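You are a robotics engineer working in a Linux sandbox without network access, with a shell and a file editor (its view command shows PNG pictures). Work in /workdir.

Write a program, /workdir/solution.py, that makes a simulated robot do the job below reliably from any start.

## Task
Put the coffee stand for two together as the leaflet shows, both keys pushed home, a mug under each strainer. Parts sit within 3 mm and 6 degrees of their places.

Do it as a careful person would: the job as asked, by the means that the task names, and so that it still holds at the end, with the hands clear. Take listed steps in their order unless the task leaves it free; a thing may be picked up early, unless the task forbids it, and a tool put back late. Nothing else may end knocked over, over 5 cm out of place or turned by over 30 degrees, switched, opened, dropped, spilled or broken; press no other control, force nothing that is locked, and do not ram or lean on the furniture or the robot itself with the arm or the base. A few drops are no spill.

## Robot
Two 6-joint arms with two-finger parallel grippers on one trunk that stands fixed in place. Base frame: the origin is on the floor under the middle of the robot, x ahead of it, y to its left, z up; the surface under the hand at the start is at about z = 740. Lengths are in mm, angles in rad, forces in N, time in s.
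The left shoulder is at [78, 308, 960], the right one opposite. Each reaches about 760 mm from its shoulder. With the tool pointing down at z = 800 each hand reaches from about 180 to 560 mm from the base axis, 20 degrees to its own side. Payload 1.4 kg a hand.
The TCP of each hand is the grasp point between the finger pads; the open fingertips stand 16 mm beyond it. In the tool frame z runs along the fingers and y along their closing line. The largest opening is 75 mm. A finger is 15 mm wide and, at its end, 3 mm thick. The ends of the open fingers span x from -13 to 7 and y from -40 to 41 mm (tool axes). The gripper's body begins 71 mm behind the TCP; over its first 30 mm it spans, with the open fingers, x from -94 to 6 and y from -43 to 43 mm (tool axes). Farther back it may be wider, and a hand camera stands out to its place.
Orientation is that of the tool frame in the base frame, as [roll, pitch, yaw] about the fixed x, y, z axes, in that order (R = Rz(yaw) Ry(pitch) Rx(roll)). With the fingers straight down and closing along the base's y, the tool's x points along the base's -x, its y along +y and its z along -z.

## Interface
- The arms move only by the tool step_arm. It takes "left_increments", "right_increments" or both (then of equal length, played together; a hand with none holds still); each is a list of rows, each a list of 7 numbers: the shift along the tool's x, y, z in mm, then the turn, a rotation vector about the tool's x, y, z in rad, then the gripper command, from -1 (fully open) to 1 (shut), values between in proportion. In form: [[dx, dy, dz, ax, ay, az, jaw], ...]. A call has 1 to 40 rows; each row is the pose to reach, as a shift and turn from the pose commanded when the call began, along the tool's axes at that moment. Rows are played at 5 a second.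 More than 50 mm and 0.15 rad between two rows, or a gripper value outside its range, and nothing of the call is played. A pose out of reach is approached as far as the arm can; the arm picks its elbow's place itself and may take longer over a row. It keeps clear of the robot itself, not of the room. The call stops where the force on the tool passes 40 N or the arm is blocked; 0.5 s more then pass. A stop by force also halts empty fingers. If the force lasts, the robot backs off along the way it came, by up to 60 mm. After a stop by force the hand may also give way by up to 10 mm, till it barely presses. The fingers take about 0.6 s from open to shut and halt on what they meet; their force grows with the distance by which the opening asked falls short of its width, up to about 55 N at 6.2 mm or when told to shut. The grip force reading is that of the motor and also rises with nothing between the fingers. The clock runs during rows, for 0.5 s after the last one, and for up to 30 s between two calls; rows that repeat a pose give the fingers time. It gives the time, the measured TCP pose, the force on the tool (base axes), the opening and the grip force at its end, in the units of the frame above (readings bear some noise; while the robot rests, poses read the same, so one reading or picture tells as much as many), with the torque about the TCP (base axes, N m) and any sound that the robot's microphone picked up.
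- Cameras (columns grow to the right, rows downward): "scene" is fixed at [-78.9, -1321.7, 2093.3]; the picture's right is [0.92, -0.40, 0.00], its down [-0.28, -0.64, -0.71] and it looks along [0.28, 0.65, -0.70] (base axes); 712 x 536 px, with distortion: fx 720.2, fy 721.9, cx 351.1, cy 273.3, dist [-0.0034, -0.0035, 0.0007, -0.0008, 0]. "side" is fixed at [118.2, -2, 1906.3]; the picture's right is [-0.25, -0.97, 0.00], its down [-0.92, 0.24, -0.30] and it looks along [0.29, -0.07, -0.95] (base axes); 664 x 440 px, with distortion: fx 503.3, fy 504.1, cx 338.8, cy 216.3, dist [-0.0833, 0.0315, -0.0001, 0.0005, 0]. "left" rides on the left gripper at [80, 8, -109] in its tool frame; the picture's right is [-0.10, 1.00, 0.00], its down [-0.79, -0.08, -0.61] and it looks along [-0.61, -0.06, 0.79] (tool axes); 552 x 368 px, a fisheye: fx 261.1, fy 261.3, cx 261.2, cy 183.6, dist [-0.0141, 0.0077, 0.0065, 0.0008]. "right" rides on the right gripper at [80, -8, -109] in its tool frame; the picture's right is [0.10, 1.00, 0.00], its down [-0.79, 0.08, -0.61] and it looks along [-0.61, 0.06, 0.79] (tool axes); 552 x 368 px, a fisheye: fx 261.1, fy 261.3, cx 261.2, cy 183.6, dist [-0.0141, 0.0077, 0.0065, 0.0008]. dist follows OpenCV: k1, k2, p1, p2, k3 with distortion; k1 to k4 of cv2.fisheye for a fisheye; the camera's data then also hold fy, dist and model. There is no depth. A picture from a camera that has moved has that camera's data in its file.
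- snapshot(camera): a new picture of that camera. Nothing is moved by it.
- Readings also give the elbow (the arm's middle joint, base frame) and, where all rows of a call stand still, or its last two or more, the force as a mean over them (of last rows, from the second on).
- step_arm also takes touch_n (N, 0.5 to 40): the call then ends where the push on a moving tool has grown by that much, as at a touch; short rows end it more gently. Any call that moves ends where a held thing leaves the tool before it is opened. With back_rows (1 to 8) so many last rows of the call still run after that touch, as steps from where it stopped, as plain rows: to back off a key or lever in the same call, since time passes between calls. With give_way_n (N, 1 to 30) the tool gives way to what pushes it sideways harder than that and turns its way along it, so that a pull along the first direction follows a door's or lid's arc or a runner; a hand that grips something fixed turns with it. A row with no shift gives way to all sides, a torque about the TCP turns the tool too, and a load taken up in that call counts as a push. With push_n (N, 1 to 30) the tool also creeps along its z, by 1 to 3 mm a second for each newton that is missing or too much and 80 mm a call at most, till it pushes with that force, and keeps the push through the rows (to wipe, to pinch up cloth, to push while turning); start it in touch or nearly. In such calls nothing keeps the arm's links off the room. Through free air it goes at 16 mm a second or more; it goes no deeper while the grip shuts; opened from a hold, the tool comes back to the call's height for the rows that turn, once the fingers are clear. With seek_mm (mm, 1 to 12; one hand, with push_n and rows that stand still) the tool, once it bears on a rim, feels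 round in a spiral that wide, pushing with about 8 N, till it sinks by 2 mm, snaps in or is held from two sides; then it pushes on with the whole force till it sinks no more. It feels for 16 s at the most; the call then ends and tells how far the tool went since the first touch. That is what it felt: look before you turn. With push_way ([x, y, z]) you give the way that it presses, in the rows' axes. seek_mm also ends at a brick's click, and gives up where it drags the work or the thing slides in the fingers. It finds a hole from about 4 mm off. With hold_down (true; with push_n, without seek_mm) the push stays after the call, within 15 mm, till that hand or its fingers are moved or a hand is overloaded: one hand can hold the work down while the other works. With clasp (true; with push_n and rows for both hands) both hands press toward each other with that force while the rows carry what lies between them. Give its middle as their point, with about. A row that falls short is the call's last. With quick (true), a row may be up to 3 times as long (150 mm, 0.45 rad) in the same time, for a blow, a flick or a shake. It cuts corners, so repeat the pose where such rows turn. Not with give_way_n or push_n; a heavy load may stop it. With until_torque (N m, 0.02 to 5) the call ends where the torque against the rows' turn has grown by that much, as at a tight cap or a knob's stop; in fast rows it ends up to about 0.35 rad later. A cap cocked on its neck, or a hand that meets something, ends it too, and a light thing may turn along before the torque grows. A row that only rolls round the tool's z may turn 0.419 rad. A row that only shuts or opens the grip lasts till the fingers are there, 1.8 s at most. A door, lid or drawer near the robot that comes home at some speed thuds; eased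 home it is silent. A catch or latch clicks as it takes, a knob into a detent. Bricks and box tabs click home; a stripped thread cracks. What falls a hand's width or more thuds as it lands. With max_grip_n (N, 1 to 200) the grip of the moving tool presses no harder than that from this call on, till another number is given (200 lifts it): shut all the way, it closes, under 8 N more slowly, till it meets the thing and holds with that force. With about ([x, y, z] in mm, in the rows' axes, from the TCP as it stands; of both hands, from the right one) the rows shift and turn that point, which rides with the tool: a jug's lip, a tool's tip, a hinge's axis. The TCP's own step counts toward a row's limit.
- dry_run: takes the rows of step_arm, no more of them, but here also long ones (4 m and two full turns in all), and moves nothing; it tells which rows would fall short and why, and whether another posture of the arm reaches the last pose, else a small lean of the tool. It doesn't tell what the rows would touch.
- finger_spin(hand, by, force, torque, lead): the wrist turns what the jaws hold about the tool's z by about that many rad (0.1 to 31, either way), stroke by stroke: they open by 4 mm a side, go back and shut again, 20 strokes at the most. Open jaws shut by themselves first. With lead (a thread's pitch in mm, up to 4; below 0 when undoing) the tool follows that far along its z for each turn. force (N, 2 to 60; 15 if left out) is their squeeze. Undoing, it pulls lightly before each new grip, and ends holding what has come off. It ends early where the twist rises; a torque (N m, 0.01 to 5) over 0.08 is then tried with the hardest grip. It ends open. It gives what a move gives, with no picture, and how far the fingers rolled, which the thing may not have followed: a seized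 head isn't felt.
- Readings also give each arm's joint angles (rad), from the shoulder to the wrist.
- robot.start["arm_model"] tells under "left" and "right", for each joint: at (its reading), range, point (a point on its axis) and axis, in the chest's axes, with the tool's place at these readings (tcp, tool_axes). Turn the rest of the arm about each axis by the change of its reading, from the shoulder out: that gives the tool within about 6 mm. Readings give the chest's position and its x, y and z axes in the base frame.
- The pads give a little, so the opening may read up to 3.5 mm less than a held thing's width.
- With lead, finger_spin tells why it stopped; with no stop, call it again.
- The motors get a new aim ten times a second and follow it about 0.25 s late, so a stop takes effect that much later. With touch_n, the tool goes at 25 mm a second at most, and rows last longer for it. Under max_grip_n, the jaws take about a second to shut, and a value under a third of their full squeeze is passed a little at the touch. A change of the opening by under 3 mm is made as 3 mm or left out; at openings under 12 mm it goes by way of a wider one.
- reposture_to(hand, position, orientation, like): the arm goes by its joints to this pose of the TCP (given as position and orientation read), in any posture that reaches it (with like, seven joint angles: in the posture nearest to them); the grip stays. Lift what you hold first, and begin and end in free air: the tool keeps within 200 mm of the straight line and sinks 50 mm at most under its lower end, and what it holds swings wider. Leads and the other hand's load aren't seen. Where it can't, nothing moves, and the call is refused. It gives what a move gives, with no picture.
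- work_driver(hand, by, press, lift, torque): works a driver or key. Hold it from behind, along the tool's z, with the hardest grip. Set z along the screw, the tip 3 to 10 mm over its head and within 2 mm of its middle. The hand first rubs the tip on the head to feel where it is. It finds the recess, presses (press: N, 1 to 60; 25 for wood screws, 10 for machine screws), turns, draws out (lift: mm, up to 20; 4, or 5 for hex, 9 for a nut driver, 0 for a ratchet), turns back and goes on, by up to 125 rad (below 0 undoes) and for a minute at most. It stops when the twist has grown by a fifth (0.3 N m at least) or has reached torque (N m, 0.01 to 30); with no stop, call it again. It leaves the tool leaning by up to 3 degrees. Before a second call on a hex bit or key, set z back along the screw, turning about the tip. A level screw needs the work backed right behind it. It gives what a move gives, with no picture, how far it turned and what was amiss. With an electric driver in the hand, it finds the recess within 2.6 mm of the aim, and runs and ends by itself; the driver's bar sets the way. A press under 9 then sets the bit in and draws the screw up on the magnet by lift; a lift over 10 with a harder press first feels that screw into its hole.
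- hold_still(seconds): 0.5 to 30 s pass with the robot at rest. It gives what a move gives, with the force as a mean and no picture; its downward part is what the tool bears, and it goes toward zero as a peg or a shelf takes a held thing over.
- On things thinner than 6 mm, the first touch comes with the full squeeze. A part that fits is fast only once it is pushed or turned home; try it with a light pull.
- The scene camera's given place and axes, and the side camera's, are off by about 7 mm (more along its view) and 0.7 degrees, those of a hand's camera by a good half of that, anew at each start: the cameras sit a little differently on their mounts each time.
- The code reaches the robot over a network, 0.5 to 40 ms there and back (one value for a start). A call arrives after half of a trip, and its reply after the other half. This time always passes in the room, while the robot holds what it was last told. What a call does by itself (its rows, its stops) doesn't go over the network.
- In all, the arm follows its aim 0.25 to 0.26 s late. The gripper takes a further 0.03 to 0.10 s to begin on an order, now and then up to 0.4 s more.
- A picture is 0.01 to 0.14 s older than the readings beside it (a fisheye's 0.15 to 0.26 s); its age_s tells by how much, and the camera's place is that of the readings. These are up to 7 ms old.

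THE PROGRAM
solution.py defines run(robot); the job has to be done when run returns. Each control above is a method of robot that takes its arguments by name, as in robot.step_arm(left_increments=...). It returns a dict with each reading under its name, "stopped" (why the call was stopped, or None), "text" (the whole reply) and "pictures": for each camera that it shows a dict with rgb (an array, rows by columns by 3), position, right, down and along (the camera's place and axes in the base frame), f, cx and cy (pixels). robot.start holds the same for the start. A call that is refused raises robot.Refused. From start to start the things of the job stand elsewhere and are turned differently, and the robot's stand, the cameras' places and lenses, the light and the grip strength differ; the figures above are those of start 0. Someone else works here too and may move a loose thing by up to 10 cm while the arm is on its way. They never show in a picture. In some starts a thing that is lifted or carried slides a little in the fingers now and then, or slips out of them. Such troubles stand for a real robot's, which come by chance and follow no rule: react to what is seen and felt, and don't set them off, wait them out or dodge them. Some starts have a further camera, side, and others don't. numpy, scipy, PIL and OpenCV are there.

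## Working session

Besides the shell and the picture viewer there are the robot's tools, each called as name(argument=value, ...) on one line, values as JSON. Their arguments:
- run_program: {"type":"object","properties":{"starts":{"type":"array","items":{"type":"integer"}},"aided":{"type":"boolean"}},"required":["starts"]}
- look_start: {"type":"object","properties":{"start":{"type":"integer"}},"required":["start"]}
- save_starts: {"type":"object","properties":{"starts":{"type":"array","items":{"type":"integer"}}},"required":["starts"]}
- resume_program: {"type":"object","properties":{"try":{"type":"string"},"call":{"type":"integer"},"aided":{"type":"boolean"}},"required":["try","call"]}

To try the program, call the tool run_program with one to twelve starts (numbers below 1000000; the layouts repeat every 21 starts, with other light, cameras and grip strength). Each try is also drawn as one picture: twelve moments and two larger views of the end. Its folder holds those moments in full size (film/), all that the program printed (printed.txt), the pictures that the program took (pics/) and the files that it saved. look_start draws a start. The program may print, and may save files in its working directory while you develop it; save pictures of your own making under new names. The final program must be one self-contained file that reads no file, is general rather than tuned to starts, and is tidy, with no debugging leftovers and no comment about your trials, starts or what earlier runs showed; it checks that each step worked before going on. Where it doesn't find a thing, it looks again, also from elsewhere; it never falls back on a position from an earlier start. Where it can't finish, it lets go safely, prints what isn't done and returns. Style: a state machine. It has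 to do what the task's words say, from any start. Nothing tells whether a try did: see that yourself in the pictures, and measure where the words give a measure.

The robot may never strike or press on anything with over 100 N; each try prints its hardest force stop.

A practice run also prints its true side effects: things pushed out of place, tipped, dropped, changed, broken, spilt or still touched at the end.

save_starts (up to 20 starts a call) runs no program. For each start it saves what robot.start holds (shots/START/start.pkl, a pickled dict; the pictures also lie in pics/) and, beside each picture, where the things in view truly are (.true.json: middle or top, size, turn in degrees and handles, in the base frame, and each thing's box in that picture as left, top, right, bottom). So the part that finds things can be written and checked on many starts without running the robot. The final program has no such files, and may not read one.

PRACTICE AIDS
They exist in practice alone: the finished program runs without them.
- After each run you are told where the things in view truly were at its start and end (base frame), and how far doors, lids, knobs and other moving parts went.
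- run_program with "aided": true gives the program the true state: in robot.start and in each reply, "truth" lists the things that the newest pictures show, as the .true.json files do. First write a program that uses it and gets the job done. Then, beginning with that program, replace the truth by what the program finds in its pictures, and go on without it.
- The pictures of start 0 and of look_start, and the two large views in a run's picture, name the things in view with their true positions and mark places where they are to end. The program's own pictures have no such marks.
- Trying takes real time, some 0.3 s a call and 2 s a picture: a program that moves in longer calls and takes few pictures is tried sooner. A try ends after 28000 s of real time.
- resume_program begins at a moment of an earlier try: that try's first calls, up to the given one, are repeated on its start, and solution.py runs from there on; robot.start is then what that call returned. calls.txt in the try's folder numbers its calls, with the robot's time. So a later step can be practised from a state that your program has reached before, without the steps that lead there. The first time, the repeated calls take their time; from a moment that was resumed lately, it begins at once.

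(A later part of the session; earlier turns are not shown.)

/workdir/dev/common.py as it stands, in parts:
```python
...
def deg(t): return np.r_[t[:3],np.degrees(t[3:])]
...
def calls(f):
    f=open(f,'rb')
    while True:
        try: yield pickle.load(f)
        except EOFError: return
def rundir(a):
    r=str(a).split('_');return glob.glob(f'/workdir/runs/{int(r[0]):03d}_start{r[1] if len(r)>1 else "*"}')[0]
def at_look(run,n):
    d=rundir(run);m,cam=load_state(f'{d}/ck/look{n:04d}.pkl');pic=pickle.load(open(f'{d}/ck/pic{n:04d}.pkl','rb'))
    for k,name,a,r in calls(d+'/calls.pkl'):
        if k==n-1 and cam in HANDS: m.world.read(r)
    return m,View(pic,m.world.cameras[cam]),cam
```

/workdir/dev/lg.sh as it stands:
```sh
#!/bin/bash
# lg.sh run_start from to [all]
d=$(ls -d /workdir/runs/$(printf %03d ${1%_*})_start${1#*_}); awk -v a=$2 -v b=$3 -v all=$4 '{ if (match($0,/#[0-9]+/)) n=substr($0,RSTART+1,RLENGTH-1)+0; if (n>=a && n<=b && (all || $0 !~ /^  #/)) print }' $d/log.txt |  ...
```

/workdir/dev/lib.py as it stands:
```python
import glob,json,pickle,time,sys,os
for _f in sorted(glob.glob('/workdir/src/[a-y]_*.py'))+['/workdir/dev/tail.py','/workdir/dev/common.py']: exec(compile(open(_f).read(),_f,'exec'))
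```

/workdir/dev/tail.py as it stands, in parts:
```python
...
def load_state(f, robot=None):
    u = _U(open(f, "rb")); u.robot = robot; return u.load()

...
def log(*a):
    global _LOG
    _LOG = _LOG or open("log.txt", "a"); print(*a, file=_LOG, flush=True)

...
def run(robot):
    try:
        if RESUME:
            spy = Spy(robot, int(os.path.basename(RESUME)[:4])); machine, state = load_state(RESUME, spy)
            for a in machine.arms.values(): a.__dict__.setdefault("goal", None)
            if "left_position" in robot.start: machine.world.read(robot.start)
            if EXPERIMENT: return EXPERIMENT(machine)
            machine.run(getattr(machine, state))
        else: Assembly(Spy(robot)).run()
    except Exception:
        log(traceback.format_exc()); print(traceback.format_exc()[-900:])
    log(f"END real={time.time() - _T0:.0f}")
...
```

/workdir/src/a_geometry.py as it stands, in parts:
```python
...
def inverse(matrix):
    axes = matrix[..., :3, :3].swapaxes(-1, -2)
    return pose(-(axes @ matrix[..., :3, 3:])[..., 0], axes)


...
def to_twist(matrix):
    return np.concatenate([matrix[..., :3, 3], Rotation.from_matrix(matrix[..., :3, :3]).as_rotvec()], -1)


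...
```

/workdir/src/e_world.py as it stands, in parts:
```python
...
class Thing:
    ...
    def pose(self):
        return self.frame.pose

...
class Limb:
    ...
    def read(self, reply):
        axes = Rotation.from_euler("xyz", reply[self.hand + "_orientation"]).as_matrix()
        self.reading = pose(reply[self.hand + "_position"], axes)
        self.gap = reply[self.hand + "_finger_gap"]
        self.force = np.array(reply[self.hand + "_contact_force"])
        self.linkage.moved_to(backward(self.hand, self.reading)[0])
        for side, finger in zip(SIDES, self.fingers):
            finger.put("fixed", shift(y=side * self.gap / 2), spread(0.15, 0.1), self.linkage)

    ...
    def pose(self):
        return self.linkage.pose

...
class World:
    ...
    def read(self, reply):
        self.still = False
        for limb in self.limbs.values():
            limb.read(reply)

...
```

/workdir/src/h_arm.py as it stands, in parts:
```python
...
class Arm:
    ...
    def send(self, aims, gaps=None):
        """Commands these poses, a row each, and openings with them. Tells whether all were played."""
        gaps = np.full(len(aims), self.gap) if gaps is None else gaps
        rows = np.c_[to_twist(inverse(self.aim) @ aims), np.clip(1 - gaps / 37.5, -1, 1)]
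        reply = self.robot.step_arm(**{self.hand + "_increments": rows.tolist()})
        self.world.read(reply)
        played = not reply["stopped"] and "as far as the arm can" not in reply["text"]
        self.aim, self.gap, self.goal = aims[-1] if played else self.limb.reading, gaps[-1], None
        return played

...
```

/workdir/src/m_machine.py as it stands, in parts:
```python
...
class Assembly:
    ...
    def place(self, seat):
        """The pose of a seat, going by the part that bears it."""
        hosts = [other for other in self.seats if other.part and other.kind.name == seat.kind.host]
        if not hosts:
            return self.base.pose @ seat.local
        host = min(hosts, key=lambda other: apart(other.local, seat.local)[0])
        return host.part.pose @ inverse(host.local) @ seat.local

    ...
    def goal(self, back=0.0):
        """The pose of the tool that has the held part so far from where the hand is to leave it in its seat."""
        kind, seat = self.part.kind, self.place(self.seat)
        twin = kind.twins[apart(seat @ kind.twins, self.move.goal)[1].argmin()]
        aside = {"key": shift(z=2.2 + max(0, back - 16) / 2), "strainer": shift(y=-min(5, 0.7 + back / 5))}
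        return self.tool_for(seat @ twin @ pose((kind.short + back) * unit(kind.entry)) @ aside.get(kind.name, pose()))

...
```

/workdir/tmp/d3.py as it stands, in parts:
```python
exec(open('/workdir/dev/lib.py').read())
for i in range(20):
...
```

run_program(starts=[7,14,2,4,10,13,12,16,19,1,8,9], aided=true)

```text
start 7: the program ran to its end; ended at 601 s after 540 calls; force stops 0; side effects: duo post1 is still touched; duo key1 is still touched; picture: runs/016_start7/film.png
truly, at the start (base frame, mm): stand post middle [509.0, 314.0, 749.0], turned -174.0 degrees; wooden key middle [426.0, 576.0, 750.0], turned -141.0 degrees; drip dish middle [297.0, 18.0, 748.0], turned -111.0 degrees; blue enamel mug middle [574.0, -170.0, 771.0], turned -88.0 degrees; strainer cone middle [412.0, -349.0, 812.0], turned 0.0 degrees; stand post middle [440.0, 406.0, 749.0], turned 177.0 degrees; wooden key middle [330.0, 279.0, 750.0], turned 91.0 degrees; drip dish middle [292.0, -233.0, 748.0], turned 159.0 degrees; blue enamel mug middle [686.0, -210.0, 771.0], turned -47.0 degrees; strainer cone middle [508.0, -349.0, 812.0], turned 0.0 degrees; top board middle [600.0, 100.0, 759.0], turned -90.0 degrees; painted crest middle [530.0, 480.0, 776.0], turned 0.0 degrees
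truly, at the end (base frame, mm): stand post middle [445.0, 224.0, 870.0], turned -90.0 degrees; wooden key middle [426.0, 576.0, 750.0], turned -141.0 degrees; drip dish middle [297.0, 18.0, 748.0], turned -111.0 degrees; blue enamel mug middle [574.0, -170.0, 771.0], turned -88.0 degrees; strainer cone middle [412.0, -349.0, 812.0], turned 0.0 degrees; stand post middle [446.0, -26.0, 870.0], turned -90.0 degrees; wooden key middle [445.0, -43.0, 974.0], turned 90.0 degrees; drip dish middle [292.0, -233.0, 748.0], turned 159.0 degrees; blue enamel mug middle [686.0, -210.0, 771.0], turned -47.0 degrees; strainer cone middle [508.0, -349.0, 812.0], turned 0.0 degrees; top board middle [446.0, 98.0, 955.0], turned -90.0 degrees; painted crest middle [530.0, 480.0, 776.0], turned 0.0 degrees; stand base middle [445.0, 100.0, 756.0], turned -90.0 degrees
Trouble: the post isn't where it was
Trouble: the post doesn't go into its seat
  return state()
  File "solution.py", line 2086, in drive
    self.leave(hand, replace(KEY_PINCHES[best], openings=max(46, min(75, out + 46))))
    ~~~~~~~~~~^^^^^^^^^^^^^^^^^^^^^^^^^^^^^^^^^^^^^^^^^^^^^^^^^^^^^^^^^^^^^^^^^^^^^^^
  File "solution.py", line 1878, in leave
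    way_out = self.way_out(hand, grasp, arm.limb.pose @ inverse(grasp.tools))
  File "solution.py", line 1841, in way_out
    cost, chosen = exit_costs(self.world.limbs[hand].linkage, scene, tool[None], grasp[None])
                                                                                 ~~~~~^^^^^^
  File "solution.py", line 1183, in __getitem__
    return Grasps(*(values[chosen] for values in vars(self).values()))
  File "solution.py", line 1183, in <genexpr>
    return Grasps(*(values[chosen] for values in vars(self).values()))
                    ~~~~~~^^^^^^^^
TypeError: 'float' object is not subscriptable

start 14: the program ran to its end; ended at 521 s after 437 calls; force stops 0; side effects: duo post0 is still touched; duo key1 is still touched; picture: runs/016_start14/film.png
truly, at the start (base frame, mm): stand post middle [525.0, 208.0, 749.0], turned 179.0 degrees; wooden key middle [659.0, 315.0, 750.0], turned -179.0 degrees; drip dish middle [244.0, -129.0, 748.0], turned -85.0 degrees; blue enamel mug middle [358.0, -283.0, 771.0], turned 87.0 degrees; strainer cone middle [412.0, -449.0, 812.0], turned 0.0 degrees; stand post middle [469.0, 288.0, 749.0], turned 178.0 degrees; wooden key middle [256.0, 301.0, 750.0], turned 24.0 degrees; drip dish middle [556.0, -230.0, 748.0], turned -173.0 degrees; blue enamel mug middle [652.0, -342.0, 771.0], turned -44.0 degrees; strainer cone middle [508.0, -449.0, 812.0], turned 0.0 degrees; top board middle [600.0, 0.0, 759.0], turned -90.0 degrees; painted crest middle [530.0, 380.0, 776.0], turned 0.0 degrees; stand base middle [445.0, 0.0, 756.0], turned -90.0 degrees
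truly, at the end (base frame, mm): stand post middle [445.0, 125.0, 870.0], turned -90.0 degrees; wooden key middle [659.0, 315.0, 750.0], turned -179.0 degrees; drip dish middle [244.0, -129.0, 748.0], turned -85.0 degrees; blue enamel mug middle [358.0, -283.0, 771.0], turned 87.0 degrees; strainer cone middle [412.0, -449.0, 812.0], turned 0.0 degrees; stand post middle [445.0, -125.0, 870.0], turned -90.0 degrees; wooden key middle [446.0, 126.0, 972.0], turned -90.0 degrees; drip dish middle [556.0, -230.0, 748.0], turned -173.0 degrees; blue enamel mug middle [652.0, -342.0, 771.0], turned -44.0 degrees; strainer cone middle [508.0, -449.0, 812.0], turned 0.0 degrees; top board middle [445.0, 0.0, 955.0], turned -90.0 degrees; painted crest middle [530.0, 380.0, 776.0], turned 0.0 degrees; stand base middle [445.0, 0.0, 756.0], turned -90.0 degrees; leaflet middle [835.0, 91.0, 873.0], turned -84.0 degrees
  return state()
  File "solution.py", line 2086, in drive
    self.leave(hand, replace(KEY_PINCHES[best], openings=max(46, min(75, out + 46))))
    ~~~~~~~~~~^^^^^^^^^^^^^^^^^^^^^^^^^^^^^^^^^^^^^^^^^^^^^^^^^^^^^^^^^^^^^^^^^^^^^^^
  File "solution.py", line 1878, in leave
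    way_out = self.way_out(hand, grasp, arm.limb.pose @ inverse(grasp.tools))
  File "solution.py", line 1841, in way_out
    cost, chosen = exit_costs(self.world.limbs[hand].linkage, scene, tool[None], grasp[None])
                                                                                 ~~~~~^^^^^^
  File "solution.py", line 1183, in __getitem__
    return Grasps(*(values[chosen] for values in vars(self).values()))
  File "solution.py", line 1183, in <genexpr>
    return Grasps(*(values[chosen] for values in vars(self).values()))
                    ~~~~~~^^^^^^^^
TypeError: 'float' object is not subscriptable

start 2: the program ran to its end; ended at 493 s after 412 calls; force stops 0; side effects: duo key0 is still touched; duo post1 is still touched; picture: runs/016_start2/film.png
truly, at the start (base frame, mm): stand post middle [436.0, 216.0, 749.0], turned -178.0 degrees; wooden key middle [454.0, 353.0, 750.0], turned -141.0 degrees; drip dish middle [325.0, -103.0, 748.0], turned 62.0 degrees; blue enamel mug middle [333.0, -265.0, 771.0], turned -178.0 degrees; strainer cone middle [462.0, -449.0, 812.0], turned 0.0 degrees; stand post middle [613.0, 305.0, 749.0], turned 173.0 degrees; wooden key middle [562.0, 443.0, 750.0], turned 16.0 degrees; drip dish middle [534.0, -300.0, 748.0], turned -22.0 degrees; blue enamel mug middle [324.0, -392.0, 771.0], turned -151.0 degrees; strainer cone middle [558.0, -449.0, 812.0], turned 0.0 degrees; top board middle [650.0, 0.0, 759.0], turned -90.0 degrees; painted crest middle [580.0, 380.0, 776.0], turned 0.0 degrees; stand base middle [495.0, 0.0, 756.0], turned -90.0 degrees
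truly, at the end (base frame, mm): stand post middle [493.0, -126.0, 870.0], turned -90.0 degrees; wooden key middle [496.0, 124.0, 972.0], turned -91.0 degrees; drip dish middle [325.0, -103.0, 748.0], turned 62.0 degrees; blue enamel mug middle [333.0, -265.0, 771.0], turned -178.0 degrees; strainer cone middle [462.0, -449.0, 812.0], turned 0.0 degrees; stand post middle [495.0, 124.0, 870.0], turned -91.0 degrees; wooden key middle [562.0, 443.0, 750.0], turned 16.0 degrees; drip dish middle [534.0, -300.0, 748.0], turned -22.0 degrees; blue enamel mug middle [324.0, -392.0, 771.0], turned -151.0 degrees; strainer cone middle [558.0, -449.0, 812.0], turned 0.0 degrees; top board middle [495.0, -1.0, 955.0], turned -90.0 degrees; painted crest middle [580.0, 380.0, 776.0], turned 0.0 degrees; stand base middle [494.0, -1.0, 756.0], turned -90.0 degrees
Trouble: the fingers don't hold the board
  return state()
  File "solution.py", line 2086, in drive
    self.leave(hand, replace(KEY_PINCHES[best], openings=max(46, min(75, out + 46))))
    ~~~~~~~~~~^^^^^^^^^^^^^^^^^^^^^^^^^^^^^^^^^^^^^^^^^^^^^^^^^^^^^^^^^^^^^^^^^^^^^^^
  File "solution.py", line 1878, in leave
    way_out = self.way_out(hand, grasp, arm.limb.pose @ inverse(grasp.tools))
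  File "solution.py", line 1841, in way_out
    cost, chosen = exit_costs(self.world.limbs[hand].linkage, scene, tool[None], grasp[None])
                                                                                 ~~~~~^^^^^^
  File "solution.py", line 1183, in __getitem__
    return Grasps(*(values[chosen] for values in vars(self).values()))
  File "solution.py", line 1183, in <genexpr>
    return Grasps(*(values[chosen] for values in vars(self).values()))
                    ~~~~~~^^^^^^^^
TypeError: 'float' object is not subscriptable

start 4: the program ran to its end; ended at 610 s after 470 calls; force stops 0; side effects: duo post1 is still touched; duo key1 is still touched; picture: runs/016_start4/film.png
truly, at the start (base frame, mm): stand post middle [512.0, -49.0, 749.0], turned -180.0 degrees; wooden key middle [628.0, 72.0, 750.0], turned -145.0 degrees; drip dish middle [447.0, -522.0, 748.0], turned -96.0 degrees; blue enamel mug middle [646.0, -517.0, 771.0], turned -130.0 degrees; strainer cone middle [412.0, -699.0, 812.0], turned 0.0 degrees; stand post middle [441.0, 74.0, 749.0], turned 177.0 degrees; wooden key middle [477.0, 179.0, 750.0], turned 179.0 degrees; drip dish middle [194.0, -470.0, 748.0], turned 10.0 degrees; blue enamel mug middle [276.0, -329.0, 771.0], turned -8.0 degrees; strainer cone middle [508.0, -699.0, 812.0], turned 0.0 degrees; top board middle [597.0, -250.0, 759.0], turned -90.0 degrees; painted crest middle [530.0, 130.0, 776.0], turned 0.0 degrees; stand base middle [445.0, -250.0, 756.0], turned -90.0 degrees
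truly, at the end (base frame, mm): stand post middle [445.0, -375.0, 870.0], turned -90.0 degrees; wooden key middle [628.0, 72.0, 750.0], turned -145.0 degrees; drip dish middle [447.0, -522.0, 748.0], turned -96.0 degrees; blue enamel mug middle [646.0, -517.0, 771.0], turned -130.0 degrees; strainer cone middle [412.0, -699.0, 812.0], turned 0.0 degrees; stand post middle [445.0, -125.0, 870.0], turned -90.0 degrees; wooden key middle [446.0, -125.0, 972.0], turned -90.0 degrees; drip dish middle [194.0, -470.0, 748.0], turned 10.0 degrees; blue enamel mug middle [276.0, -329.0, 771.0], turned -8.0 degrees; strainer cone middle [508.0, -699.0, 812.0], turned 0.0 degrees; top board middle [445.0, -249.0, 955.0], turned -90.0 degrees; painted crest middle [530.0, 130.0, 776.0], turned 0.0 degrees; stand base middle [445.0, -250.0, 756.0], turned -90.0 degrees; leaflet middle [824.0, -184.0, 873.0], turned -102.0 degrees
Trouble: the post isn't where it was
  return state()
  File "solution.py", line 2086, in drive
    self.leave(hand, replace(KEY_PINCHES[best], openings=max(46, min(75, out + 46))))
    ~~~~~~~~~~^^^^^^^^^^^^^^^^^^^^^^^^^^^^^^^^^^^^^^^^^^^^^^^^^^^^^^^^^^^^^^^^^^^^^^^
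  File "solution.py", line 1878, in leave
    way_out = self.way_out(hand, grasp, arm.limb.pose @ inverse(grasp.tools))
  File "solution.py", line 1841, in way_out
    cost, chosen = exit_costs(self.world.limbs[hand].linkage, scene, tool[None], grasp[None])
                                                                                 ~~~~~^^^^^^
  File "solution.py", line 1183, in __getitem__
    return Grasps(*(values[chosen] for values in vars(self).values()))
  File "solution.py", line 1183, in <genexpr>
    return Grasps(*(values[chosen] for values in vars(self).values()))
                    ~~~~~~^^^^^^^^
TypeError: 'float' object is not subscriptable

start 10: the program ran to its end; ended at 559 s after 476 calls; force stops 0; side effects: duo post1 is still touched; duo key1 is still touched; picture: runs/016_start10/film.png
truly, at the start (base frame, mm): stand post middle [468.0, 169.0, 749.0], turned -175.0 degrees; wooden key middle [444.0, 372.0, 750.0], turned 65.0 degrees; drip dish middle [613.0, -288.0, 748.0], turned -31.0 degrees; blue enamel mug middle [256.0, -382.0, 771.0], turned -157.0 degrees; strainer cone middle [462.0, -499.0, 812.0], turned 0.0 degrees; stand post middle [574.0, 264.0, 749.0], turned 174.0 degrees; wooden key middle [355.0, 262.0, 750.0], turned 172.0 degrees; drip dish middle [706.0, -454.0, 748.0], turned -64.0 degrees; blue enamel mug middle [430.0, -314.0, 771.0], turned 156.0 degrees; strainer cone middle [558.0, -499.0, 812.0], turned 0.0 degrees; top board middle [650.0, -50.0, 759.0], turned -90.0 degrees; painted crest middle [580.0, 330.0, 776.0], turned 0.0 degrees; stand base middle [495.0, -50.0, 756.0], turned -90.0 degrees
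truly, at the end (base frame, mm): stand post middle [495.0, -175.0, 870.0], turned -90.0 degrees; wooden key middle [444.0, 372.0, 750.0], turned 65.0 degrees; drip dish middle [613.0, -288.0, 748.0], turned -31.0 degrees; blue enamel mug middle [256.0, -382.0, 771.0], turned -157.0 degrees; strainer cone middle [462.0, -499.0, 812.0], turned 0.0 degrees; stand post middle [495.0, 75.0, 870.0], turned -91.0 degrees; wooden key middle [495.0, 75.0, 972.0], turned -91.0 degrees; drip dish middle [706.0, -454.0, 748.0], turned -64.0 degrees; blue enamel mug middle [430.0, -314.0, 771.0], turned 156.0 degrees; strainer cone middle [558.0, -499.0, 812.0], turned 0.0 degrees; top board middle [495.0, -50.0, 955.0], turned -90.0 degrees; painted crest middle [580.0, 330.0, 776.0], turned 0.0 degrees; stand base middle [495.0, -50.0, 756.0], turned -90.0 degrees
  return state()
  File "solution.py", line 2086, in drive
    self.leave(hand, replace(KEY_PINCHES[best], openings=max(46, min(75, out + 46))))
    ~~~~~~~~~~^^^^^^^^^^^^^^^^^^^^^^^^^^^^^^^^^^^^^^^^^^^^^^^^^^^^^^^^^^^^^^^^^^^^^^^
  File "solution.py", line 1878, in leave
    way_out = self.way_out(hand, grasp, arm.limb.pose @ inverse(grasp.tools))
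  File "solution.py", line 1841, in way_out
    cost, chosen = exit_costs(self.world.limbs[hand].linkage, scene, tool[None], grasp[None])
                                                                                 ~~~~~^^^^^^
  File "solution.py", line 1183, in __getitem__
    return Grasps(*(values[chosen] for values in vars(self).values()))
  File "solution.py", line 1183, in <genexpr>
    return Grasps(*(values[chosen] for values in vars(self).values()))
                    ~~~~~~^^^^^^^^
TypeError: 'float' object is not subscriptable

start 13: the program ran to its end; ended at 473 s after 388 calls; force stops 0; side effects: duo key0 is still touched; duo post1 is still touched; picture: runs/016_start13/film.png
truly, at the start (base frame, mm): stand post middle [520.0, 103.0, 749.0], turned 177.0 degrees; wooden key middle [349.0, 289.0, 750.0], turned -76.0 degrees; drip dish middle [283.0, -405.0, 748.0], turned 64.0 degrees; blue enamel mug middle [313.0, -264.0, 771.0], turned -97.0 degrees; strainer cone middle [412.0, -549.0, 812.0], turned 0.0 degrees; stand post middle [514.0, 203.0, 749.0], turned 169.0 degrees; wooden key middle [513.0, 350.0, 750.0], turned -6.0 degrees; drip dish middle [676.0, -344.0, 748.0], turned 145.0 degrees; blue enamel mug middle [424.0, -327.0, 771.0], turned -159.0 degrees; strainer cone middle [508.0, -549.0, 812.0], turned 0.0 degrees; top board middle [642.0, -103.0, 759.0], turned -90.0 degrees; painted crest middle [530.0, 280.0, 776.0], turned 0.0 degrees; stand base middle [445.0, -100.0, 756.0], turned -90.0 degrees
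truly, at the end (base frame, mm): stand post middle [445.0, -226.0, 870.0], turned -90.0 degrees; wooden key middle [446.0, 25.0, 972.0], turned -90.0 degrees; drip dish middle [283.0, -405.0, 748.0], turned 64.0 degrees; blue enamel mug middle [313.0, -264.0, 771.0], turned -97.0 degrees; strainer cone middle [412.0, -549.0, 812.0], turned 0.0 degrees; stand post middle [445.0, 25.0, 870.0], turned -90.0 degrees; wooden key middle [513.0, 350.0, 750.0], turned -6.0 degrees; drip dish middle [676.0, -344.0, 748.0], turned 145.0 degrees; blue enamel mug middle [424.0, -327.0, 771.0], turned -159.0 degrees; strainer cone middle [508.0, -549.0, 812.0], turned 0.0 degrees; top board middle [445.0, -100.0, 955.0], turned -90.0 degrees; painted crest middle [530.0, 280.0, 776.0], turned 0.0 degrees; stand base middle [445.0, -100.0, 756.0], turned -90.0 degrees; leaflet middle [844.0, -5.0, 873.0], turned -85.0 degrees
Trouble: the left arm has no free way
Trouble: the left arm has no free way
  return state()
  File "solution.py", line 2086, in drive
    self.leave(hand, replace(KEY_PINCHES[best], openings=max(46, min(75, out + 46))))
    ~~~~~~~~~~^^^^^^^^^^^^^^^^^^^^^^^^^^^^^^^^^^^^^^^^^^^^^^^^^^^^^^^^^^^^^^^^^^^^^^^
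  File "solution.py", line 1878, in leave
    way_out = self.way_out(hand, grasp, arm.limb.pose @ inverse(grasp.tools))
  File "solution.py", line 1841, in way_out
    cost, chosen = exit_costs(self.world.limbs[hand].linkage, scene, tool[None], grasp[None])
                                                                                 ~~~~~^^^^^^
  File "solution.py", line 1183, in __getitem__
    return Grasps(*(values[chosen] for values in vars(self).values()))
  File "solution.py", line 1183, in <genexpr>
    return Grasps(*(values[chosen] for values in vars(self).values()))
                    ~~~~~~^^^^^^^^
TypeError: 'float' object is not subscriptable

start 12: the program ran to its end; ended at 945 s after 854 calls; force stops 0; side effects: duo post0 is still touched; duo key0 is still touched; picture: runs/016_start12/film.png
truly, at the start (base frame, mm): stand post middle [500.0, 224.0, 749.0], turned -179.0 degrees; wooden key middle [279.0, 328.0, 750.0], turned -104.0 degrees; drip dish middle [437.0, -261.0, 748.0], turned -174.0 degrees; blue enamel mug middle [720.0, -273.0, 771.0], turned -55.0 degrees; strainer cone middle [412.0, -449.0, 812.0], turned 0.0 degrees; stand post middle [504.0, 316.0, 749.0], turned 180.0 degrees; wooden key middle [649.0, 254.0, 750.0], turned 96.0 degrees; drip dish middle [289.0, -165.0, 748.0], turned -32.0 degrees; blue enamel mug middle [588.0, -260.0, 771.0], turned 97.0 degrees; strainer cone middle [508.0, -449.0, 812.0], turned 0.0 degrees; top board middle [600.0, 0.0, 759.0], turned -90.0 degrees; painted crest middle [530.0, 380.0, 776.0], turned 0.0 degrees; stand base middle [445.0, 0.0, 756.0], turned -90.0 degrees
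truly, at the end (base frame, mm): stand post middle [445.0, 124.0, 870.0], turned -90.0 degrees; wooden key middle [446.0, 124.0, 972.0], turned -90.0 degrees; drip dish middle [444.0, 55.0, 776.0], turned -127.0 degrees; blue enamel mug middle [434.0, -57.0, 803.0], turned -179.0 degrees; strainer cone middle [412.0, -449.0, 812.0], turned 0.0 degrees; stand post middle [445.0, -126.0, 870.0], turned -90.0 degrees; wooden key middle [649.0, 254.0, 750.0], turned 96.0 degrees; drip dish middle [446.0, -56.0, 776.0], turned -57.0 degrees; blue enamel mug middle [434.0, 56.0, 803.0], turned -179.0 degrees; strainer cone middle [508.0, -449.0, 812.0], turned 0.0 degrees; top board middle [445.0, -1.0, 955.0], turned -90.0 degrees; painted crest middle [530.0, 380.0, 776.0], turned 0.0 degrees; stand base middle [445.0, 0.0, 756.0], turned -90.0 degrees; leaflet middle [806.0, 110.0, 873.0], turned -99.0 degrees
Trouble: the mug isn't where it was
  return state()
  File "solution.py", line 2086, in drive
    self.leave(hand, replace(KEY_PINCHES[best], openings=max(46, min(75, out + 46))))
    ~~~~~~~~~~^^^^^^^^^^^^^^^^^^^^^^^^^^^^^^^^^^^^^^^^^^^^^^^^^^^^^^^^^^^^^^^^^^^^^^^
  File "solution.py", line 1878, in leave
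    way_out = self.way_out(hand, grasp, arm.limb.pose @ inverse(grasp.tools))
  File "solution.py", line 1841, in way_out
    cost, chosen = exit_costs(self.world.limbs[hand].linkage, scene, tool[None], grasp[None])
                                                                                 ~~~~~^^^^^^
  File "solution.py", line 1183, in __getitem__
    return Grasps(*(values[chosen] for values in vars(self).values()))
  File "solution.py", line 1183, in <genexpr>
    return Grasps(*(values[chosen] for values in vars(self).values()))
                    ~~~~~~^^^^^^^^
TypeError: 'float' object is not subscriptable

start 16: the program ran to its end; ended at 1314 s after 1372 calls; force stops 0; side effects: duo post0 is still touched; picture: runs/016_start16/film.png
truly, at the start (base frame, mm): stand post middle [501.0, 123.0, 749.0], turned 179.0 degrees; wooden key middle [253.0, -23.0, 750.0], turned 32.0 degrees; drip dish middle [300.0, -378.0, 748.0], turned -12.0 degrees; blue enamel mug middle [416.0, -327.0, 771.0], turned 169.0 degrees; strainer cone middle [412.0, -549.0, 812.0], turned 0.0 degrees; stand post middle [520.0, 207.0, 749.0], turned 180.0 degrees; wooden key middle [665.0, 144.0, 750.0], turned -11.0 degrees; drip dish middle [517.0, -321.0, 748.0], turned -90.0 degrees; blue enamel mug middle [294.0, -248.0, 771.0], turned -163.0 degrees; strainer cone middle [508.0, -549.0, 812.0], turned 0.0 degrees; top board middle [614.0, -320.0, 754.0], turned 88.0 degrees; painted crest middle [530.0, 280.0, 776.0], turned 0.0 degrees; stand base middle [445.0, -100.0, 756.0], turned -90.0 degrees
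truly, at the end (base frame, mm): stand post middle [445.0, -226.0, 870.0], turned -90.0 degrees; wooden key middle [253.0, -23.0, 750.0], turned 32.0 degrees; drip dish middle [444.0, -155.0, 776.0], turned 144.0 degrees; blue enamel mug middle [434.0, -157.0, 803.0], turned 180.0 degrees; strainer cone middle [412.0, -549.0, 812.0], turned 0.0 degrees; stand post middle [445.0, 25.0, 870.0], turned -90.0 degrees; wooden key middle [665.0, 144.0, 750.0], turned -11.0 degrees; drip dish middle [445.0, -45.0, 776.0], turned 133.0 degrees; blue enamel mug middle [434.0, -46.0, 803.0], turned -178.0 degrees; strainer cone middle [508.0, -549.0, 812.0], turned 0.0 degrees; top board middle [614.0, -320.0, 754.0], turned 88.0 degrees; painted crest middle [530.0, 280.0, 776.0], turned 0.0 degrees; stand base middle [445.0, -100.0, 756.0], turned -90.0 degrees; leaflet middle [836.0, -205.0, 873.0], turned -104.0 degrees
Trouble: the mug sits badly
Trouble: the mug doesn't go into its seat

start 19: the program ran to its end; ended at 1330 s after 1550 calls; force stops 0; side effects: duo mug0 is still touched; picture: runs/016_start19/film.png
truly, at the start (base frame, mm): stand post middle [508.0, 206.0, 749.0], turned -178.0 degrees; wooden key middle [317.0, 249.0, 750.0], turned 17.0 degrees; drip dish middle [653.0, -430.0, 748.0], turned -137.0 degrees; blue enamel mug middle [358.0, -231.0, 771.0], turned -131.0 degrees; strainer cone middle [412.0, -449.0, 812.0], turned 0.0 degrees; stand post middle [555.0, 323.0, 749.0], turned -178.0 degrees; wooden key middle [355.0, 392.0, 750.0], turned 163.0 degrees; drip dish middle [678.0, -230.0, 748.0], turned 119.0 degrees; blue enamel mug middle [484.0, -223.0, 771.0], turned 17.0 degrees; strainer cone middle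 [508.0, -449.0, 812.0], turned 0.0 degrees; top board middle [600.0, 0.0, 759.0], turned -90.0 degrees; painted crest middle [530.0, 380.0, 776.0], turned 0.0 degrees; stand base middle [445.0, 0.0, 756.0], turned -90.0 degrees
truly, at the end (base frame, mm): stand post middle [508.0, 206.0, 749.0], turned -178.0 degrees; wooden key middle [317.0, 249.0, 750.0], turned 17.0 degrees; drip dish middle [445.0, 55.0, 776.0], turned -33.0 degrees; blue enamel mug middle [431.0, -59.0, 835.0], turned -178.0 degrees; strainer cone middle [412.0, -449.0, 812.0], turned 0.0 degrees; stand post middle [555.0, 323.0, 749.0], turned -178.0 degrees; wooden key middle [355.0, 392.0, 750.0], turned 163.0 degrees; drip dish middle [444.0, -57.0, 776.0], turned -119.0 degrees; blue enamel mug middle [484.0, -223.0, 771.0], turned 17.0 degrees; strainer cone middle [508.0, -449.0, 812.0], turned 0.0 degrees; top board middle [600.0, 0.0, 759.0], turned -90.0 degrees; painted crest middle [530.0, 380.0, 776.0], turned 0.0 degrees; stand base middle [445.0, 0.0, 756.0], turned -90.0 degrees; leaflet middle [845.0, 51.0, 873.0], turned -91.0 degrees
Trouble: the dish doesn't go into its seat
Trouble: the mug doesn't go into its seat
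Trouble: the mug doesn't go into its seat
Trouble: the mug doesn't go into its seat
Trouble: the mug doesn't go into its seat

start 1: the program ran to its end; ended at 1408 s after 1438 calls; force stops 0; side effects: duo key1 is still touched; picture: runs/016_start1/film.png
truly, at the start (base frame, mm): stand post middle [519.0, 263.0, 749.0], turned -179.0 degrees; wooden key middle [488.0, 538.0, 750.0], turned 64.0 degrees; drip dish middle [325.0, -220.0, 748.0], turned 137.0 degrees; blue enamel mug middle [644.0, -220.0, 771.0], turned -149.0 degrees; strainer cone middle [412.0, -399.0, 812.0], turned 0.0 degrees; stand post middle [542.0, 349.0, 749.0], turned -172.0 degrees; wooden key middle [283.0, 318.0, 750.0], turned -36.0 degrees; drip dish middle [484.0, -170.0, 748.0], turned -81.0 degrees; blue enamel mug middle [516.0, -258.0, 771.0], turned 4.0 degrees; strainer cone middle [508.0, -399.0, 812.0], turned 0.0 degrees; top board middle [623.0, 55.0, 759.0], turned 93.0 degrees; painted crest middle [530.0, 430.0, 776.0], turned 0.0 degrees
truly, at the end (base frame, mm): stand post middle [445.0, -75.0, 870.0], turned 90.0 degrees; wooden key middle [488.0, 538.0, 750.0], turned 64.0 degrees; drip dish middle [444.0, 106.0, 776.0], turned -75.0 degrees; blue enamel mug middle [434.0, 107.0, 803.0], turned -179.0 degrees; strainer cone middle [412.0, -399.0, 812.0], turned 0.0 degrees; stand post middle [445.0, 175.0, 870.0], turned -90.0 degrees; wooden key middle [447.0, 205.0, 974.0], turned -88.0 degrees; drip dish middle [445.0, -7.0, 776.0], turned -79.0 degrees; blue enamel mug middle [434.0, -6.0, 803.0], turned -178.0 degrees; strainer cone middle [508.0, -399.0, 812.0], turned 0.0 degrees; top board middle [446.0, 50.0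, 955.0], turned -90.0 degrees; painted crest middle [530.0, 430.0, 776.0], turned 0.0 degrees; stand base middle [445.0, 50.0, 756.0], turned -90.0 degrees
Trouble: the dish doesn't go into its seat
Trouble: the dish doesn't go into its seat
Trouble: the dish has left the fingers

start 8: the program ran to its end; ended at 968 s after 871 calls; force stops 0; side effects: duo post0 is still touched; duo key1 is still touched; picture: runs/016_start8/film.png
truly, at the start (base frame, mm): stand post middle [447.0, -25.0, 749.0], turned -180.0 degrees; wooden key middle [293.0, 59.0, 750.0], turned -128.0 degrees; drip dish middle [271.0, -410.0, 748.0], turned -4.0 degrees; blue enamel mug middle [275.0, -290.0, 771.0], turned -5.0 degrees; strainer cone middle [412.0, -699.0, 812.0], turned 0.0 degrees; stand post middle [463.0, 50.0, 749.0], turned 177.0 degrees; wooden key middle [332.0, 180.0, 750.0], turned 109.0 degrees; drip dish middle [605.0, -554.0, 748.0], turned 92.0 degrees; blue enamel mug middle [314.0, -556.0, 771.0], turned -49.0 degrees; strainer cone middle [508.0, -699.0, 812.0], turned 0.0 degrees; top board middle [600.0, -250.0, 759.0], turned -90.0 degrees; painted crest middle [530.0, 130.0, 776.0], turned 0.0 degrees; stand base middle [445.0, -250.0, 756.0], turned -90.0 degrees
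truly, at the end (base frame, mm): stand post middle [445.0, -375.0, 870.0], turned -90.0 degrees; wooden key middle [293.0, 59.0, 750.0], turned -128.0 degrees; drip dish middle [444.0, -305.0, 776.0], turned 133.0 degrees; blue enamel mug middle [434.0, -192.0, 803.0], turned 168.0 degrees; strainer cone middle [412.0, -699.0, 812.0], turned 0.0 degrees; stand post middle [444.0, -125.0, 870.0], turned -90.0 degrees; wooden key middle [445.0, -375.0, 972.0], turned 90.0 degrees; drip dish middle [445.0, -194.0, 776.0], turned 152.0 degrees; blue enamel mug middle [433.0, -305.0, 803.0], turned 179.0 degrees; strainer cone middle [508.0, -699.0, 812.0], turned 0.0 degrees; top board middle [444.0, -251.0, 955.0], turned -90.0 degrees; painted crest middle [530.0, 130.0, 776.0], turned 0.0 degrees; stand base middle [444.0, -250.0, 756.0], turned -90.0 degrees; leaflet middle [779.0, -163.0, 873.0], turned -90.0 degrees
Trouble: the post isn't where it was
  return state()
  File "solution.py", line 2086, in drive
    self.leave(hand, replace(KEY_PINCHES[best], openings=max(46, min(75, out + 46))))
    ~~~~~~~~~~^^^^^^^^^^^^^^^^^^^^^^^^^^^^^^^^^^^^^^^^^^^^^^^^^^^^^^^^^^^^^^^^^^^^^^^
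  File "solution.py", line 1878, in leave
    way_out = self.way_out(hand, grasp, arm.limb.pose @ inverse(grasp.tools))
  File "solution.py", line 1841, in way_out
    cost, chosen = exit_costs(self.world.limbs[hand].linkage, scene, tool[None], grasp[None])
                                                                                 ~~~~~^^^^^^
  File "solution.py", line 1183, in __getitem__
    return Grasps(*(values[chosen] for values in vars(self).values()))
  File "solution.py", line 1183, in <genexpr>
    return Grasps(*(values[chosen] for values in vars(self).values()))
                    ~~~~~~^^^^^^^^
TypeError: 'float' object is not subscriptable

start 9: the program ran to its end; ended at 1172 s after 1113 calls; force stops 0; side effects: duo key0 is still touched; picture: runs/016_start9/film.png
truly, at the start (base frame, mm): stand post middle [437.0, 268.0, 749.0], turned 179.0 degrees; wooden key middle [296.0, 336.0, 750.0], turned 120.0 degrees; drip dish middle [296.0, 34.0, 748.0], turned -34.0 degrees; blue enamel mug middle [662.0, -270.0, 771.0], turned 51.0 degrees; strainer cone middle [412.0, -399.0, 812.0], turned 0.0 degrees; stand post middle [469.0, 360.0, 749.0], turned -179.0 degrees; wooden key middle [390.0, 437.0, 750.0], turned 83.0 degrees; drip dish middle [228.0, -172.0, 748.0], turned -104.0 degrees; blue enamel mug middle [544.0, -229.0, 771.0], turned -83.0 degrees; strainer cone middle [508.0, -399.0, 812.0], turned 0.0 degrees; top board middle [616.0, 58.0, 759.0], turned 78.0 degrees; painted crest middle [530.0, 430.0, 776.0], turned 0.0 degrees; stand base middle [445.0, 50.0, 756.0], turned -90.0 degrees
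truly, at the end (base frame, mm): stand post middle [445.0, 175.0, 870.0], turned -90.0 degrees; wooden key middle [443.0, -86.0, 973.0], turned 85.0 degrees; drip dish middle [445.0, 105.0, 776.0], turned -17.0 degrees; blue enamel mug middle [434.0, 103.0, 803.0], turned -177.0 degrees; strainer cone middle [412.0, -399.0, 812.0], turned 0.0 degrees; stand post middle [445.0, -75.0, 870.0], turned 90.0 degrees; wooden key middle [390.0, 437.0, 750.0], turned 83.0 degrees; drip dish middle [445.0, -5.0, 776.0], turned -163.0 degrees; blue enamel mug middle [434.0, -6.0, 803.0], turned -180.0 degrees; strainer cone middle [508.0, -399.0, 812.0], turned 0.0 degrees; top board middle [444.0, 50.0, 955.0], turned -90.0 degrees; painted crest middle [530.0, 430.0, 776.0], turned 0.0 degrees; stand base middle [445.0, 50.0, 756.0], turned -90.0 degrees
Trouble: the mug has left the fingers
  return state()
  File "solution.py", line 2086, in drive
    self.leave(hand, replace(KEY_PINCHES[best], openings=max(46, min(75, out + 46))))
    ~~~~~~~~~~^^^^^^^^^^^^^^^^^^^^^^^^^^^^^^^^^^^^^^^^^^^^^^^^^^^^^^^^^^^^^^^^^^^^^^^
  File "solution.py", line 1878, in leave
    way_out = self.way_out(hand, grasp, arm.limb.pose @ inverse(grasp.tools))
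  File "solution.py", line 1841, in way_out
    cost, chosen = exit_costs(self.world.limbs[hand].linkage, scene, tool[None], grasp[None])
                                                                                 ~~~~~^^^^^^
  File "solution.py", line 1183, in __getitem__
    return Grasps(*(values[chosen] for values in vars(self).values()))
  File "solution.py", line 1183, in <genexpr>
    return Grasps(*(values[chosen] for values in vars(self).values()))
                    ~~~~~~^^^^^^^^
TypeError: 'float' object is not subscriptable
```

```bash
cd /workdir; export OMP_NUM_THREADS=1; cat > dev/sm.py <<'E'
# sm.py run [starts] : one line of states per start
import sys,glob,re
run=int(sys.argv[1]);AB=dict(survey='',locate='L',choose='',fetch='f',carry='',set_down='D',hand_over='H',bring='b',line_up='',insert='i',release='r',drive='V',check='',recover='',inspect='INSPECT',give_up='GIVEUP',put_aside='A')
for d in sorted(glob.glob(f'/workdir/runs/{run:03d}_*'),key=lambda d:int(d.split('start')[1])):
    s=d.split('start')[1]
    if sys.argv[2:] and s not in sys.argv[2:]: continue
    out=s+':';new=True
    for l in open(d+'/log.txt'):
        m=re.match(r'STATE #(\d+) t=\S+ real=\S+ (\w+) ?(\w*)',l)
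        if m:
            if m[2]=='fetch' and new: out+=f' {m[3][:3]}{m[1]}';new=False
            out+=AB.get(m[2],m[2])
            if m[2] in('check','recover'): new=True
        elif l.startswith('TROUBLE'): out+='<'+''.join(w[:4].capitalize() for w in l.split()[1:] if w not in('the','its','in','to','a','into','with'))+'>'
        elif 'heard' in l: out+='*'+l.split('heard:')[1].split()[0].strip(',')+'*'
        elif l.startswith('END'): out+=' '+l.strip()
        elif re.match(r'\w+Error',l): out+=' '+l.strip()[:60]
    print(out)
E
python3 dev/sm.py 16; sed -i 's/log(traceback.format_exc()); print(traceback.format_exc()\[-900:\])/log(traceback.format_exc()); print(traceback.format_exc()[-100:])/' dev/tail.py
```

```text
1:L dis44fbiiiiii<DishDoesGoSeat>D dis250fbir dis314fbiiiiii<DishDoesGoSeat>D dis510f<DishHasLeftFing>L dis535fbir mug600fbiiiiir mug780fbiiiiir pos1000fDfbir pos1115fDfbir boa1233fHbir key1341fbiii END real=1810
2:L pos35fbir pos114fDfbir boa229f<FingDon'HoldBoar>L boa270fbir key345fbirV TypeError: 'float' object is not subscriptable END real=635
4:L pos80fbir pos153f<PostIsn'WherItWas>L pos169fHbir boa276fbir key348fDfbirV TypeError: 'float' object is not subscriptable END real=760
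7:L pos37f<PostIsn'WherItWas>L pos49fbir pos118fDfbiiiiii<PostDoesGoSeat>bir boa393fbir key468fbirV TypeError: 'float' object is not subscriptable END real=791
8:L dis35fbir dis96fDfbiir mug231fbir mug304fbir pos380fbiiiiiir pos581f<PostIsn'WherItWas>L pos597fDfbir boa727fbir key798fbirV TypeError: 'float' object is not subscriptable END real=1208
9:L dis33fDfbiiiiir dis233fbiir mug325fbiir mug437fb<MugHasLeftFing>L mug469fbiiiiir pos692fbiiir pos817fDfbir boa940fHbir key1046fbirV TypeError: 'float' object is not subscriptable END real=1512
10:L pos50fbir pos129fDfbir boa250fbiir key355fDfbirV TypeError: 'float' object is not subscriptable END real=716
12:L dis34fDfbir dis134fbiir mug223f<MugIsn'WherItWas>L mug233fbiiiiir mug445fDfbir pos570fbir pos634fbir boa704fbir key780fbirV TypeError: 'float' object is not subscriptable END real=1218
13:L pos37fbir pos110fDfb<LeftArmHasNoFreeWay>b<LeftArmHasNoFreeWay>bir boa237fbir key315fbirV TypeError: 'float' object is not subscriptable END real=658
14:L pos42fbir pos115fDfbiir boa258fbir key329fDfbirV TypeError: 'float' object is not subscriptable END real=692
16:L dis34fDfbiiiir dis208fDfbiiir mug363fbiiiiir mug578fbiir<MugSitsBadl>L mug694fbiiiiii<MugDoesGoSeat>biiiiiir pos1198fbir pos1267fDfbir END real=1813
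19:L dis42fDfbiiir dis203fDfDfbiiiiii<DishDoesGoSeat>D dis487fDfbiiir mug645fbiiiiii<MugDoesGoSeat>biiiiii<MugDoesGoSeat>biiiiii<MugDoesGoSeat>biiiiii<MugDoesGoSeat>b END real=1813
```

```bash
cd /workdir; export OMP_NUM_THREADS=1; cat > dev/t_ins.py <<'E'
# t_ins.py run:from:to ... : error of the held part to its goal at each call (seat's axes), through looks
exec(open('/workdir/dev/lib.py').read())
np.set_printoptions(precision=1,suppress=True,linewidth=200)
for a in sys.argv[1:]:
    r,n0,n1=a.split(':');d=rundir(r);n0,n1=int(n0),int(n1);ck={}
    for f in sorted(glob.glob(d+'/ck/[0-9]*.pkl'),key=os.path.getmtime): ck[int(os.path.basename(f)[:4])]=f
    m=None
    for k,name,arg,rep in calls(d+'/calls.pkl'):
        if k<n0: continue
        if k>n1: break
        st=''
        if k in ck: m,st=load_state(ck[k])
        elif m and name=='step_arm': m.world.read(rep)
        if not m or not m.part or m.part.status!='held' or not m.move or m.move.ending!='seat': continue
        h=m.move.hand;p=m.part;G=m.goal()@p.frame.local;nose=pose((24,0,4)) if p.name=='key' else pose();S=m.place(m.seat)
        e=deg(to_twist(inverse(G@nose)@p.pose@nose)).reshape(2,3)@G[:3,:3].T@S[:3,:3]
        if name=='step_arm' or st: print(k,str(e.ravel()).replace('  ',' '),'F',np.array(rep.get(h+'_contact_force',[0,0,0]))@S[:3,:3],st)
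E
python3 dev/t_ins.py 16_1:62:135 | tr -s ' '; W=150 dev/lg.sh 16_1 60 135 | grep -A1 "in base"
```

```text
66 [ 0.9 1.2 22.5 0.8 -1. 0.1] F [0. 0. 0.] line_up
67 [ 0.7 -0.6 17.1 0.1 -0.8 -0.1] F [-2.1 3.3 0.1] 
68 [-2.4 -1.3 10.6 0. -0.1 0.4] F [-6.2 7.3 -1.3] 
69 [ 0.9 -1.1 7.8 -0.1 -0.2 -0. ] F [-6.2 8.3 -1.9] 
70 [ 0.2 -0.2 10.6 -0.2 -0.1 -0.1] F [ 1.3 -1.6 -0.2] insert
71 [-1.8 1. 10.6 0.1 0.2 -0.1] F [-1.6 0.2 -0.8] 
72 [ 0.4 -0.7 5.4 0. 0.1 0. ] F [-5.3 5.5 -0.7] 
73 [ 0.8 -0.6 5. -0.1 -0. 0. ] F [ 0. -0.7 -0.5] 
74 [ 0.8 -0.6 5. -0.1 -0. 0. ] F [ 0.2 -0.8 -1. ] 
75 [ 0.8 -0.6 5. -0.1 -0. 0. ] F [-0.3 0.2 -0.4] 
76 [-0.1 0.7 6.7 0. 0.1 0. ] F [ 0.9 -0.7 0.7] 
77 [-1. 1.4 6.6 0.3 0.3 0.1] F [-0.4 0.5 0.4] 
78 [0. 0.3 4.4 0.1 0.1 0.1] F [ 0.5 1.3 -0.4] 
79 [-0. 0.2 3.5 0. 0.1 0.1] F [ 5.9 -7. 0.3] 
80 [0.3 0.6 3. 0.1 0.1 0.1] F [ 0.2 -1.4 0.4] 
81 [-0.1 1. 1.4 0.1 -0.1 -0.2] F [ 7.3 -7.1 1.4] 
82 [-0.1 1.2 1.8 0.1 -0.1 -0.1] F [-0.4 -0.3 -0.1] 
83 [-0.1 1.5 1.8 0.3 -0. -0.4] F [-4.8 4.9 2.7] 
84 [ 0. 1.4 1.4 0.1 -0. -0.1] F [-3.5 2.7 3.7] 
85 [-1.3 0.3 1.6 0.3 0.2 0.1] F [ 1. -0.8 1.2] 
86 [-0.6 0.9 1.3 0.4 0.1 -0.1] F [-3.9 2.9 4.2] 
87 [-0.5 1. 1.3 0.5 0.3 0.1] F [-1. 0.8 3.1] 
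88 [-0.3 1. 1. 0.4 0.2 -0. ] F [ 0.3 -0.5 3.2] 
89 [-0.3 1.1 0.9 0.4 0.1 -0. ] F [-0.8 0.7 5.3] 
90 [ 0.1 1.5 0.6 0. 0.1 -0.1] F [ 5.7 -7.9 5.1] 
91 [-0.7 0.9 1.3 0.2 0.1 -0.1] F [-1.3 1. 1.5] 
92 [-0.7 0.9 1.2 0.2 0.1 -0.1] F [-2.1 0.9 1.5] 
93 [-1.6 0.4 1.1 -0.3 1.8 -1. ] F [0. 0. 0.] line_up
94 [-1.1 -1.1 2. -0.5 1.2 -0.4] F [-5.1 5.5 -1. ] 
95 [-0.6 -3.3 7.3 -0.6 0.1 0. ] F [-0.4 0.4 -0.3] 
96 [ 0.9 -1.9 9.4 -0.5 -0.1 0.1] F [-3.6 3.8 -1.2] 
97 [ 2.1 -0.7 9.6 -0.2 -0.4 -0.1] F [ 6.6 -6.2 -1.5] 
98 [-1.1 0.6 12.6 0.3 -0. 0. ] F [-0.5 0.9 -1.4] 
99 [-1. 0.6 12.5 0.3 -0. 0. ] F [-0. 1.9 -0.4] 
100 [-0.4 0.9 12.7 1.4 -0.6 0.2] F [0. 0. 0.] insert
101 [-0.5 -0.4 12.9 0.3 0.1 0.2] F [ 4.1 -6. -1.4] 
102 [-0.8 0.9 11.4 0.5 0.2 0.2] F [-0.4 -0.3 0.3] 
103 [-0.2 0.1 7. 0. -0.2 -0.2] F [-0.5 -0.2 0.2] 
104 [-0. 0.1 4. -0.1 0.3 -0.1] F [-1. 1.3 -0.9] 
105 [-0.4 0.2 3.6 0. 0.2 -0.1] F [-0.2 1.6 0.3] 
106 [-0.4 0.8 2.6 0.2 0.4 -0.1] F [ 0. -0.2 0.9] 
107 [-0.4 0.4 2.4 0. 0.2 -0.1] F [ 1.5 -2.4 1. ] 
108 [-0.7 0.2 2.4 0.1 -0.1 0. ] F [ 1.8 -1.9 1.5] 
109 [ 0.1 1.2 2.3 0. 0. -0.2] F [-5.4 5.8 2. ] 
110 [-0.3 0.7 2.2 0. 0. -0.1] F [-2.1 1.3 2.4] 
111 [-0.3 0.7 2.2 0. 0. -0.1] F [-0.8 1.1 2.1] 
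112 [-0.9 0.5 2.3 0.2 0.2 -0.1] F [-1.6 2.3 2.2] 
113 [ 0.3 0.4 2. 0.1 -0. 0.1] F [ 6.6 -7.3 1.5] 
114 [-0.7 0.5 2. 0. 0.2 0.1] F [ 3.3 -3.7 1.9] 
115 [-0.8 0.5 2. 0.1 0.1 0.1] F [ 2.3 -3.5 2.4] 
116 [-0.7 0.8 1.9 0.2 0.2 0.1] F [-1.2 0.9 4. ] 
117 [-1.3 -0.3 1.6 0.2 0. 0.2] F [ 6.7 -6.3 4.3] 
118 [-0.6 0.6 1.8 0.2 0.1 0. ] F [ 2.2 -2.4 4.2] 
119 [-1.2 -0.3 2.2 0. 0.1 0.1] F [ 5.9 -4.1 0.8] 
120 [-0.9 0.3 2.1 0.1 0.1 0.1] F [ 3.4 -2.6 0.6] 
121 [-1.6 0.1 1.8 -0.3 1.3 -0.1] F [0. 0. 0.] line_up
122 [ 0.6 -2. 1.9 -0.7 0.4 -0. ] F [ 6.2 -7. 1.4] 
123 [ 2.6 -2.7 6.2 -0.8 -0.5 -0. ] F [ 1.5 -1.6 -0.7] 
124 [ 0.4 0.2 10.7 -0.3 -0. -0. ] F [ 1.3 -1.7 -0.8] 
125 [ 0.3 0.3 10.8 -0.3 -0. -0. ] F [ 0.9 -0.4 0.4] 
126 [ 1.1 0.5 10.7 0.1 -0.6 -0. ] F [0. 0. 0.] insert
127 [-0.8 0.2 7.1 0.4 -0.1 0.2] F [-7.2 7.8 -2.4] 
128 [ 0.3 -1.5 5. 0.1 -0.2 0.1] F [-2.1 3.1 0.5] 
129 [ 1.4 -0.7 5.1 -0. 0.1 -0.1] F [ 0.1 1.8 -1.8] 
130 [ 0.6 0.8 7.9 0.1 0.1 -0.1] F [ 7.2 -7.4 -0.5] 
131 [-0.4 0.1 8.2 0.2 0.2 0. ] F [ 1.5 -1.6 -0.7] 
132 [-0.9 0.8 8. 0.3 0.2 0. ] F [ 0.3 -0.1 -0.5] 
133 [-1. 0.6 7.9 0.3 0.2 0. ] F [-0.2 0.8 0.6] 
134 [-0.6 -0.3 7.8 -0.1 0. 0.1] F [-6.6 7. -1.7] 
135 [-0. -0.1 7.1 -0.2 -0.1 0. ] F [ 1.5 -0.5 -0.6] 
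 dish held in base [272.4 -121.8 23.5 -0.9 0.2 135.4] sd [0.71 0.64 0.89 0.49 0.52 1.65] off grasp [-1.7 0.2 1.1 -0.2 -1. 0.7]
 TRUTH [270. -120. 31.] yaw -133.0 tilt 0 est-truth [2.3 -1.8 0.5] base [445.0, 50.0] -90.0
--
 dish held in base [56.9 1.2 50.5 1.6 0.7 -149.9] sd [0.42 0.34 0.6 0.47 0.47 1.66] off grasp [-1.7 0.3 1.5 -0.1 -2.4 0.9]
 TRUTH [56. 0. 57.] yaw -59.0 tilt 0 est-truth [0.8 1.1 1.5] base [445.0, 50.0] -90.0
--
 dish held in base [54.4 0.4 29.1 -2.5 0.2 -151.] sd [0.39 0.3 0.55 0.45 0.48 1.38] off grasp [-1.8 0.2 1.2 -0.9 -0.7 -0.2]
 TRUTH [54. -1. 37.] yaw -59.0 tilt 1 est-truth [0.7 1.4 0.] base [445.0, 50.0] -90.0
--
 dish held in base [55.6 0.9 40.7 1.3 1.6 -149.8] sd [0.38 0.29 0.53 0.42 0.45 1.29] off grasp [-2.1 0. 2. -1.3 -2. -0.1]
 TRUTH [55. -1. 47.] yaw -58.0 tilt 1 est-truth [0.5 1.7 1.7] base [445.0, 50.0] -90.0
--
 dish held in base [54.4 0.1 29.8 -1.9 0. -150.1] sd [0.38 0.29 0.53 0.43 0.46 1.23] off grasp [-1.9 -0.1 1.5 -1.8 -0.8 -0.3]
 TRUTH [54. -1. 37.] yaw -58.0 tilt 1 est-truth [0.6 1.2 0.8] base [445.0, 50.0] -90.0
--
 dish held in base [57.1 0.5 38.7 0.8 -0.1 -150.] sd [0.37 0.28 0.51 0.42 0.45 1.21] off grasp [-2.1 -0.1 1.6 -1.8 -1.5 -0.2]
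 TRUTH [56. -1. 46.] yaw -58.0 tilt 2 est-truth [1.1 1.5 0.7] base [445.0, 50.0] -90.0
```

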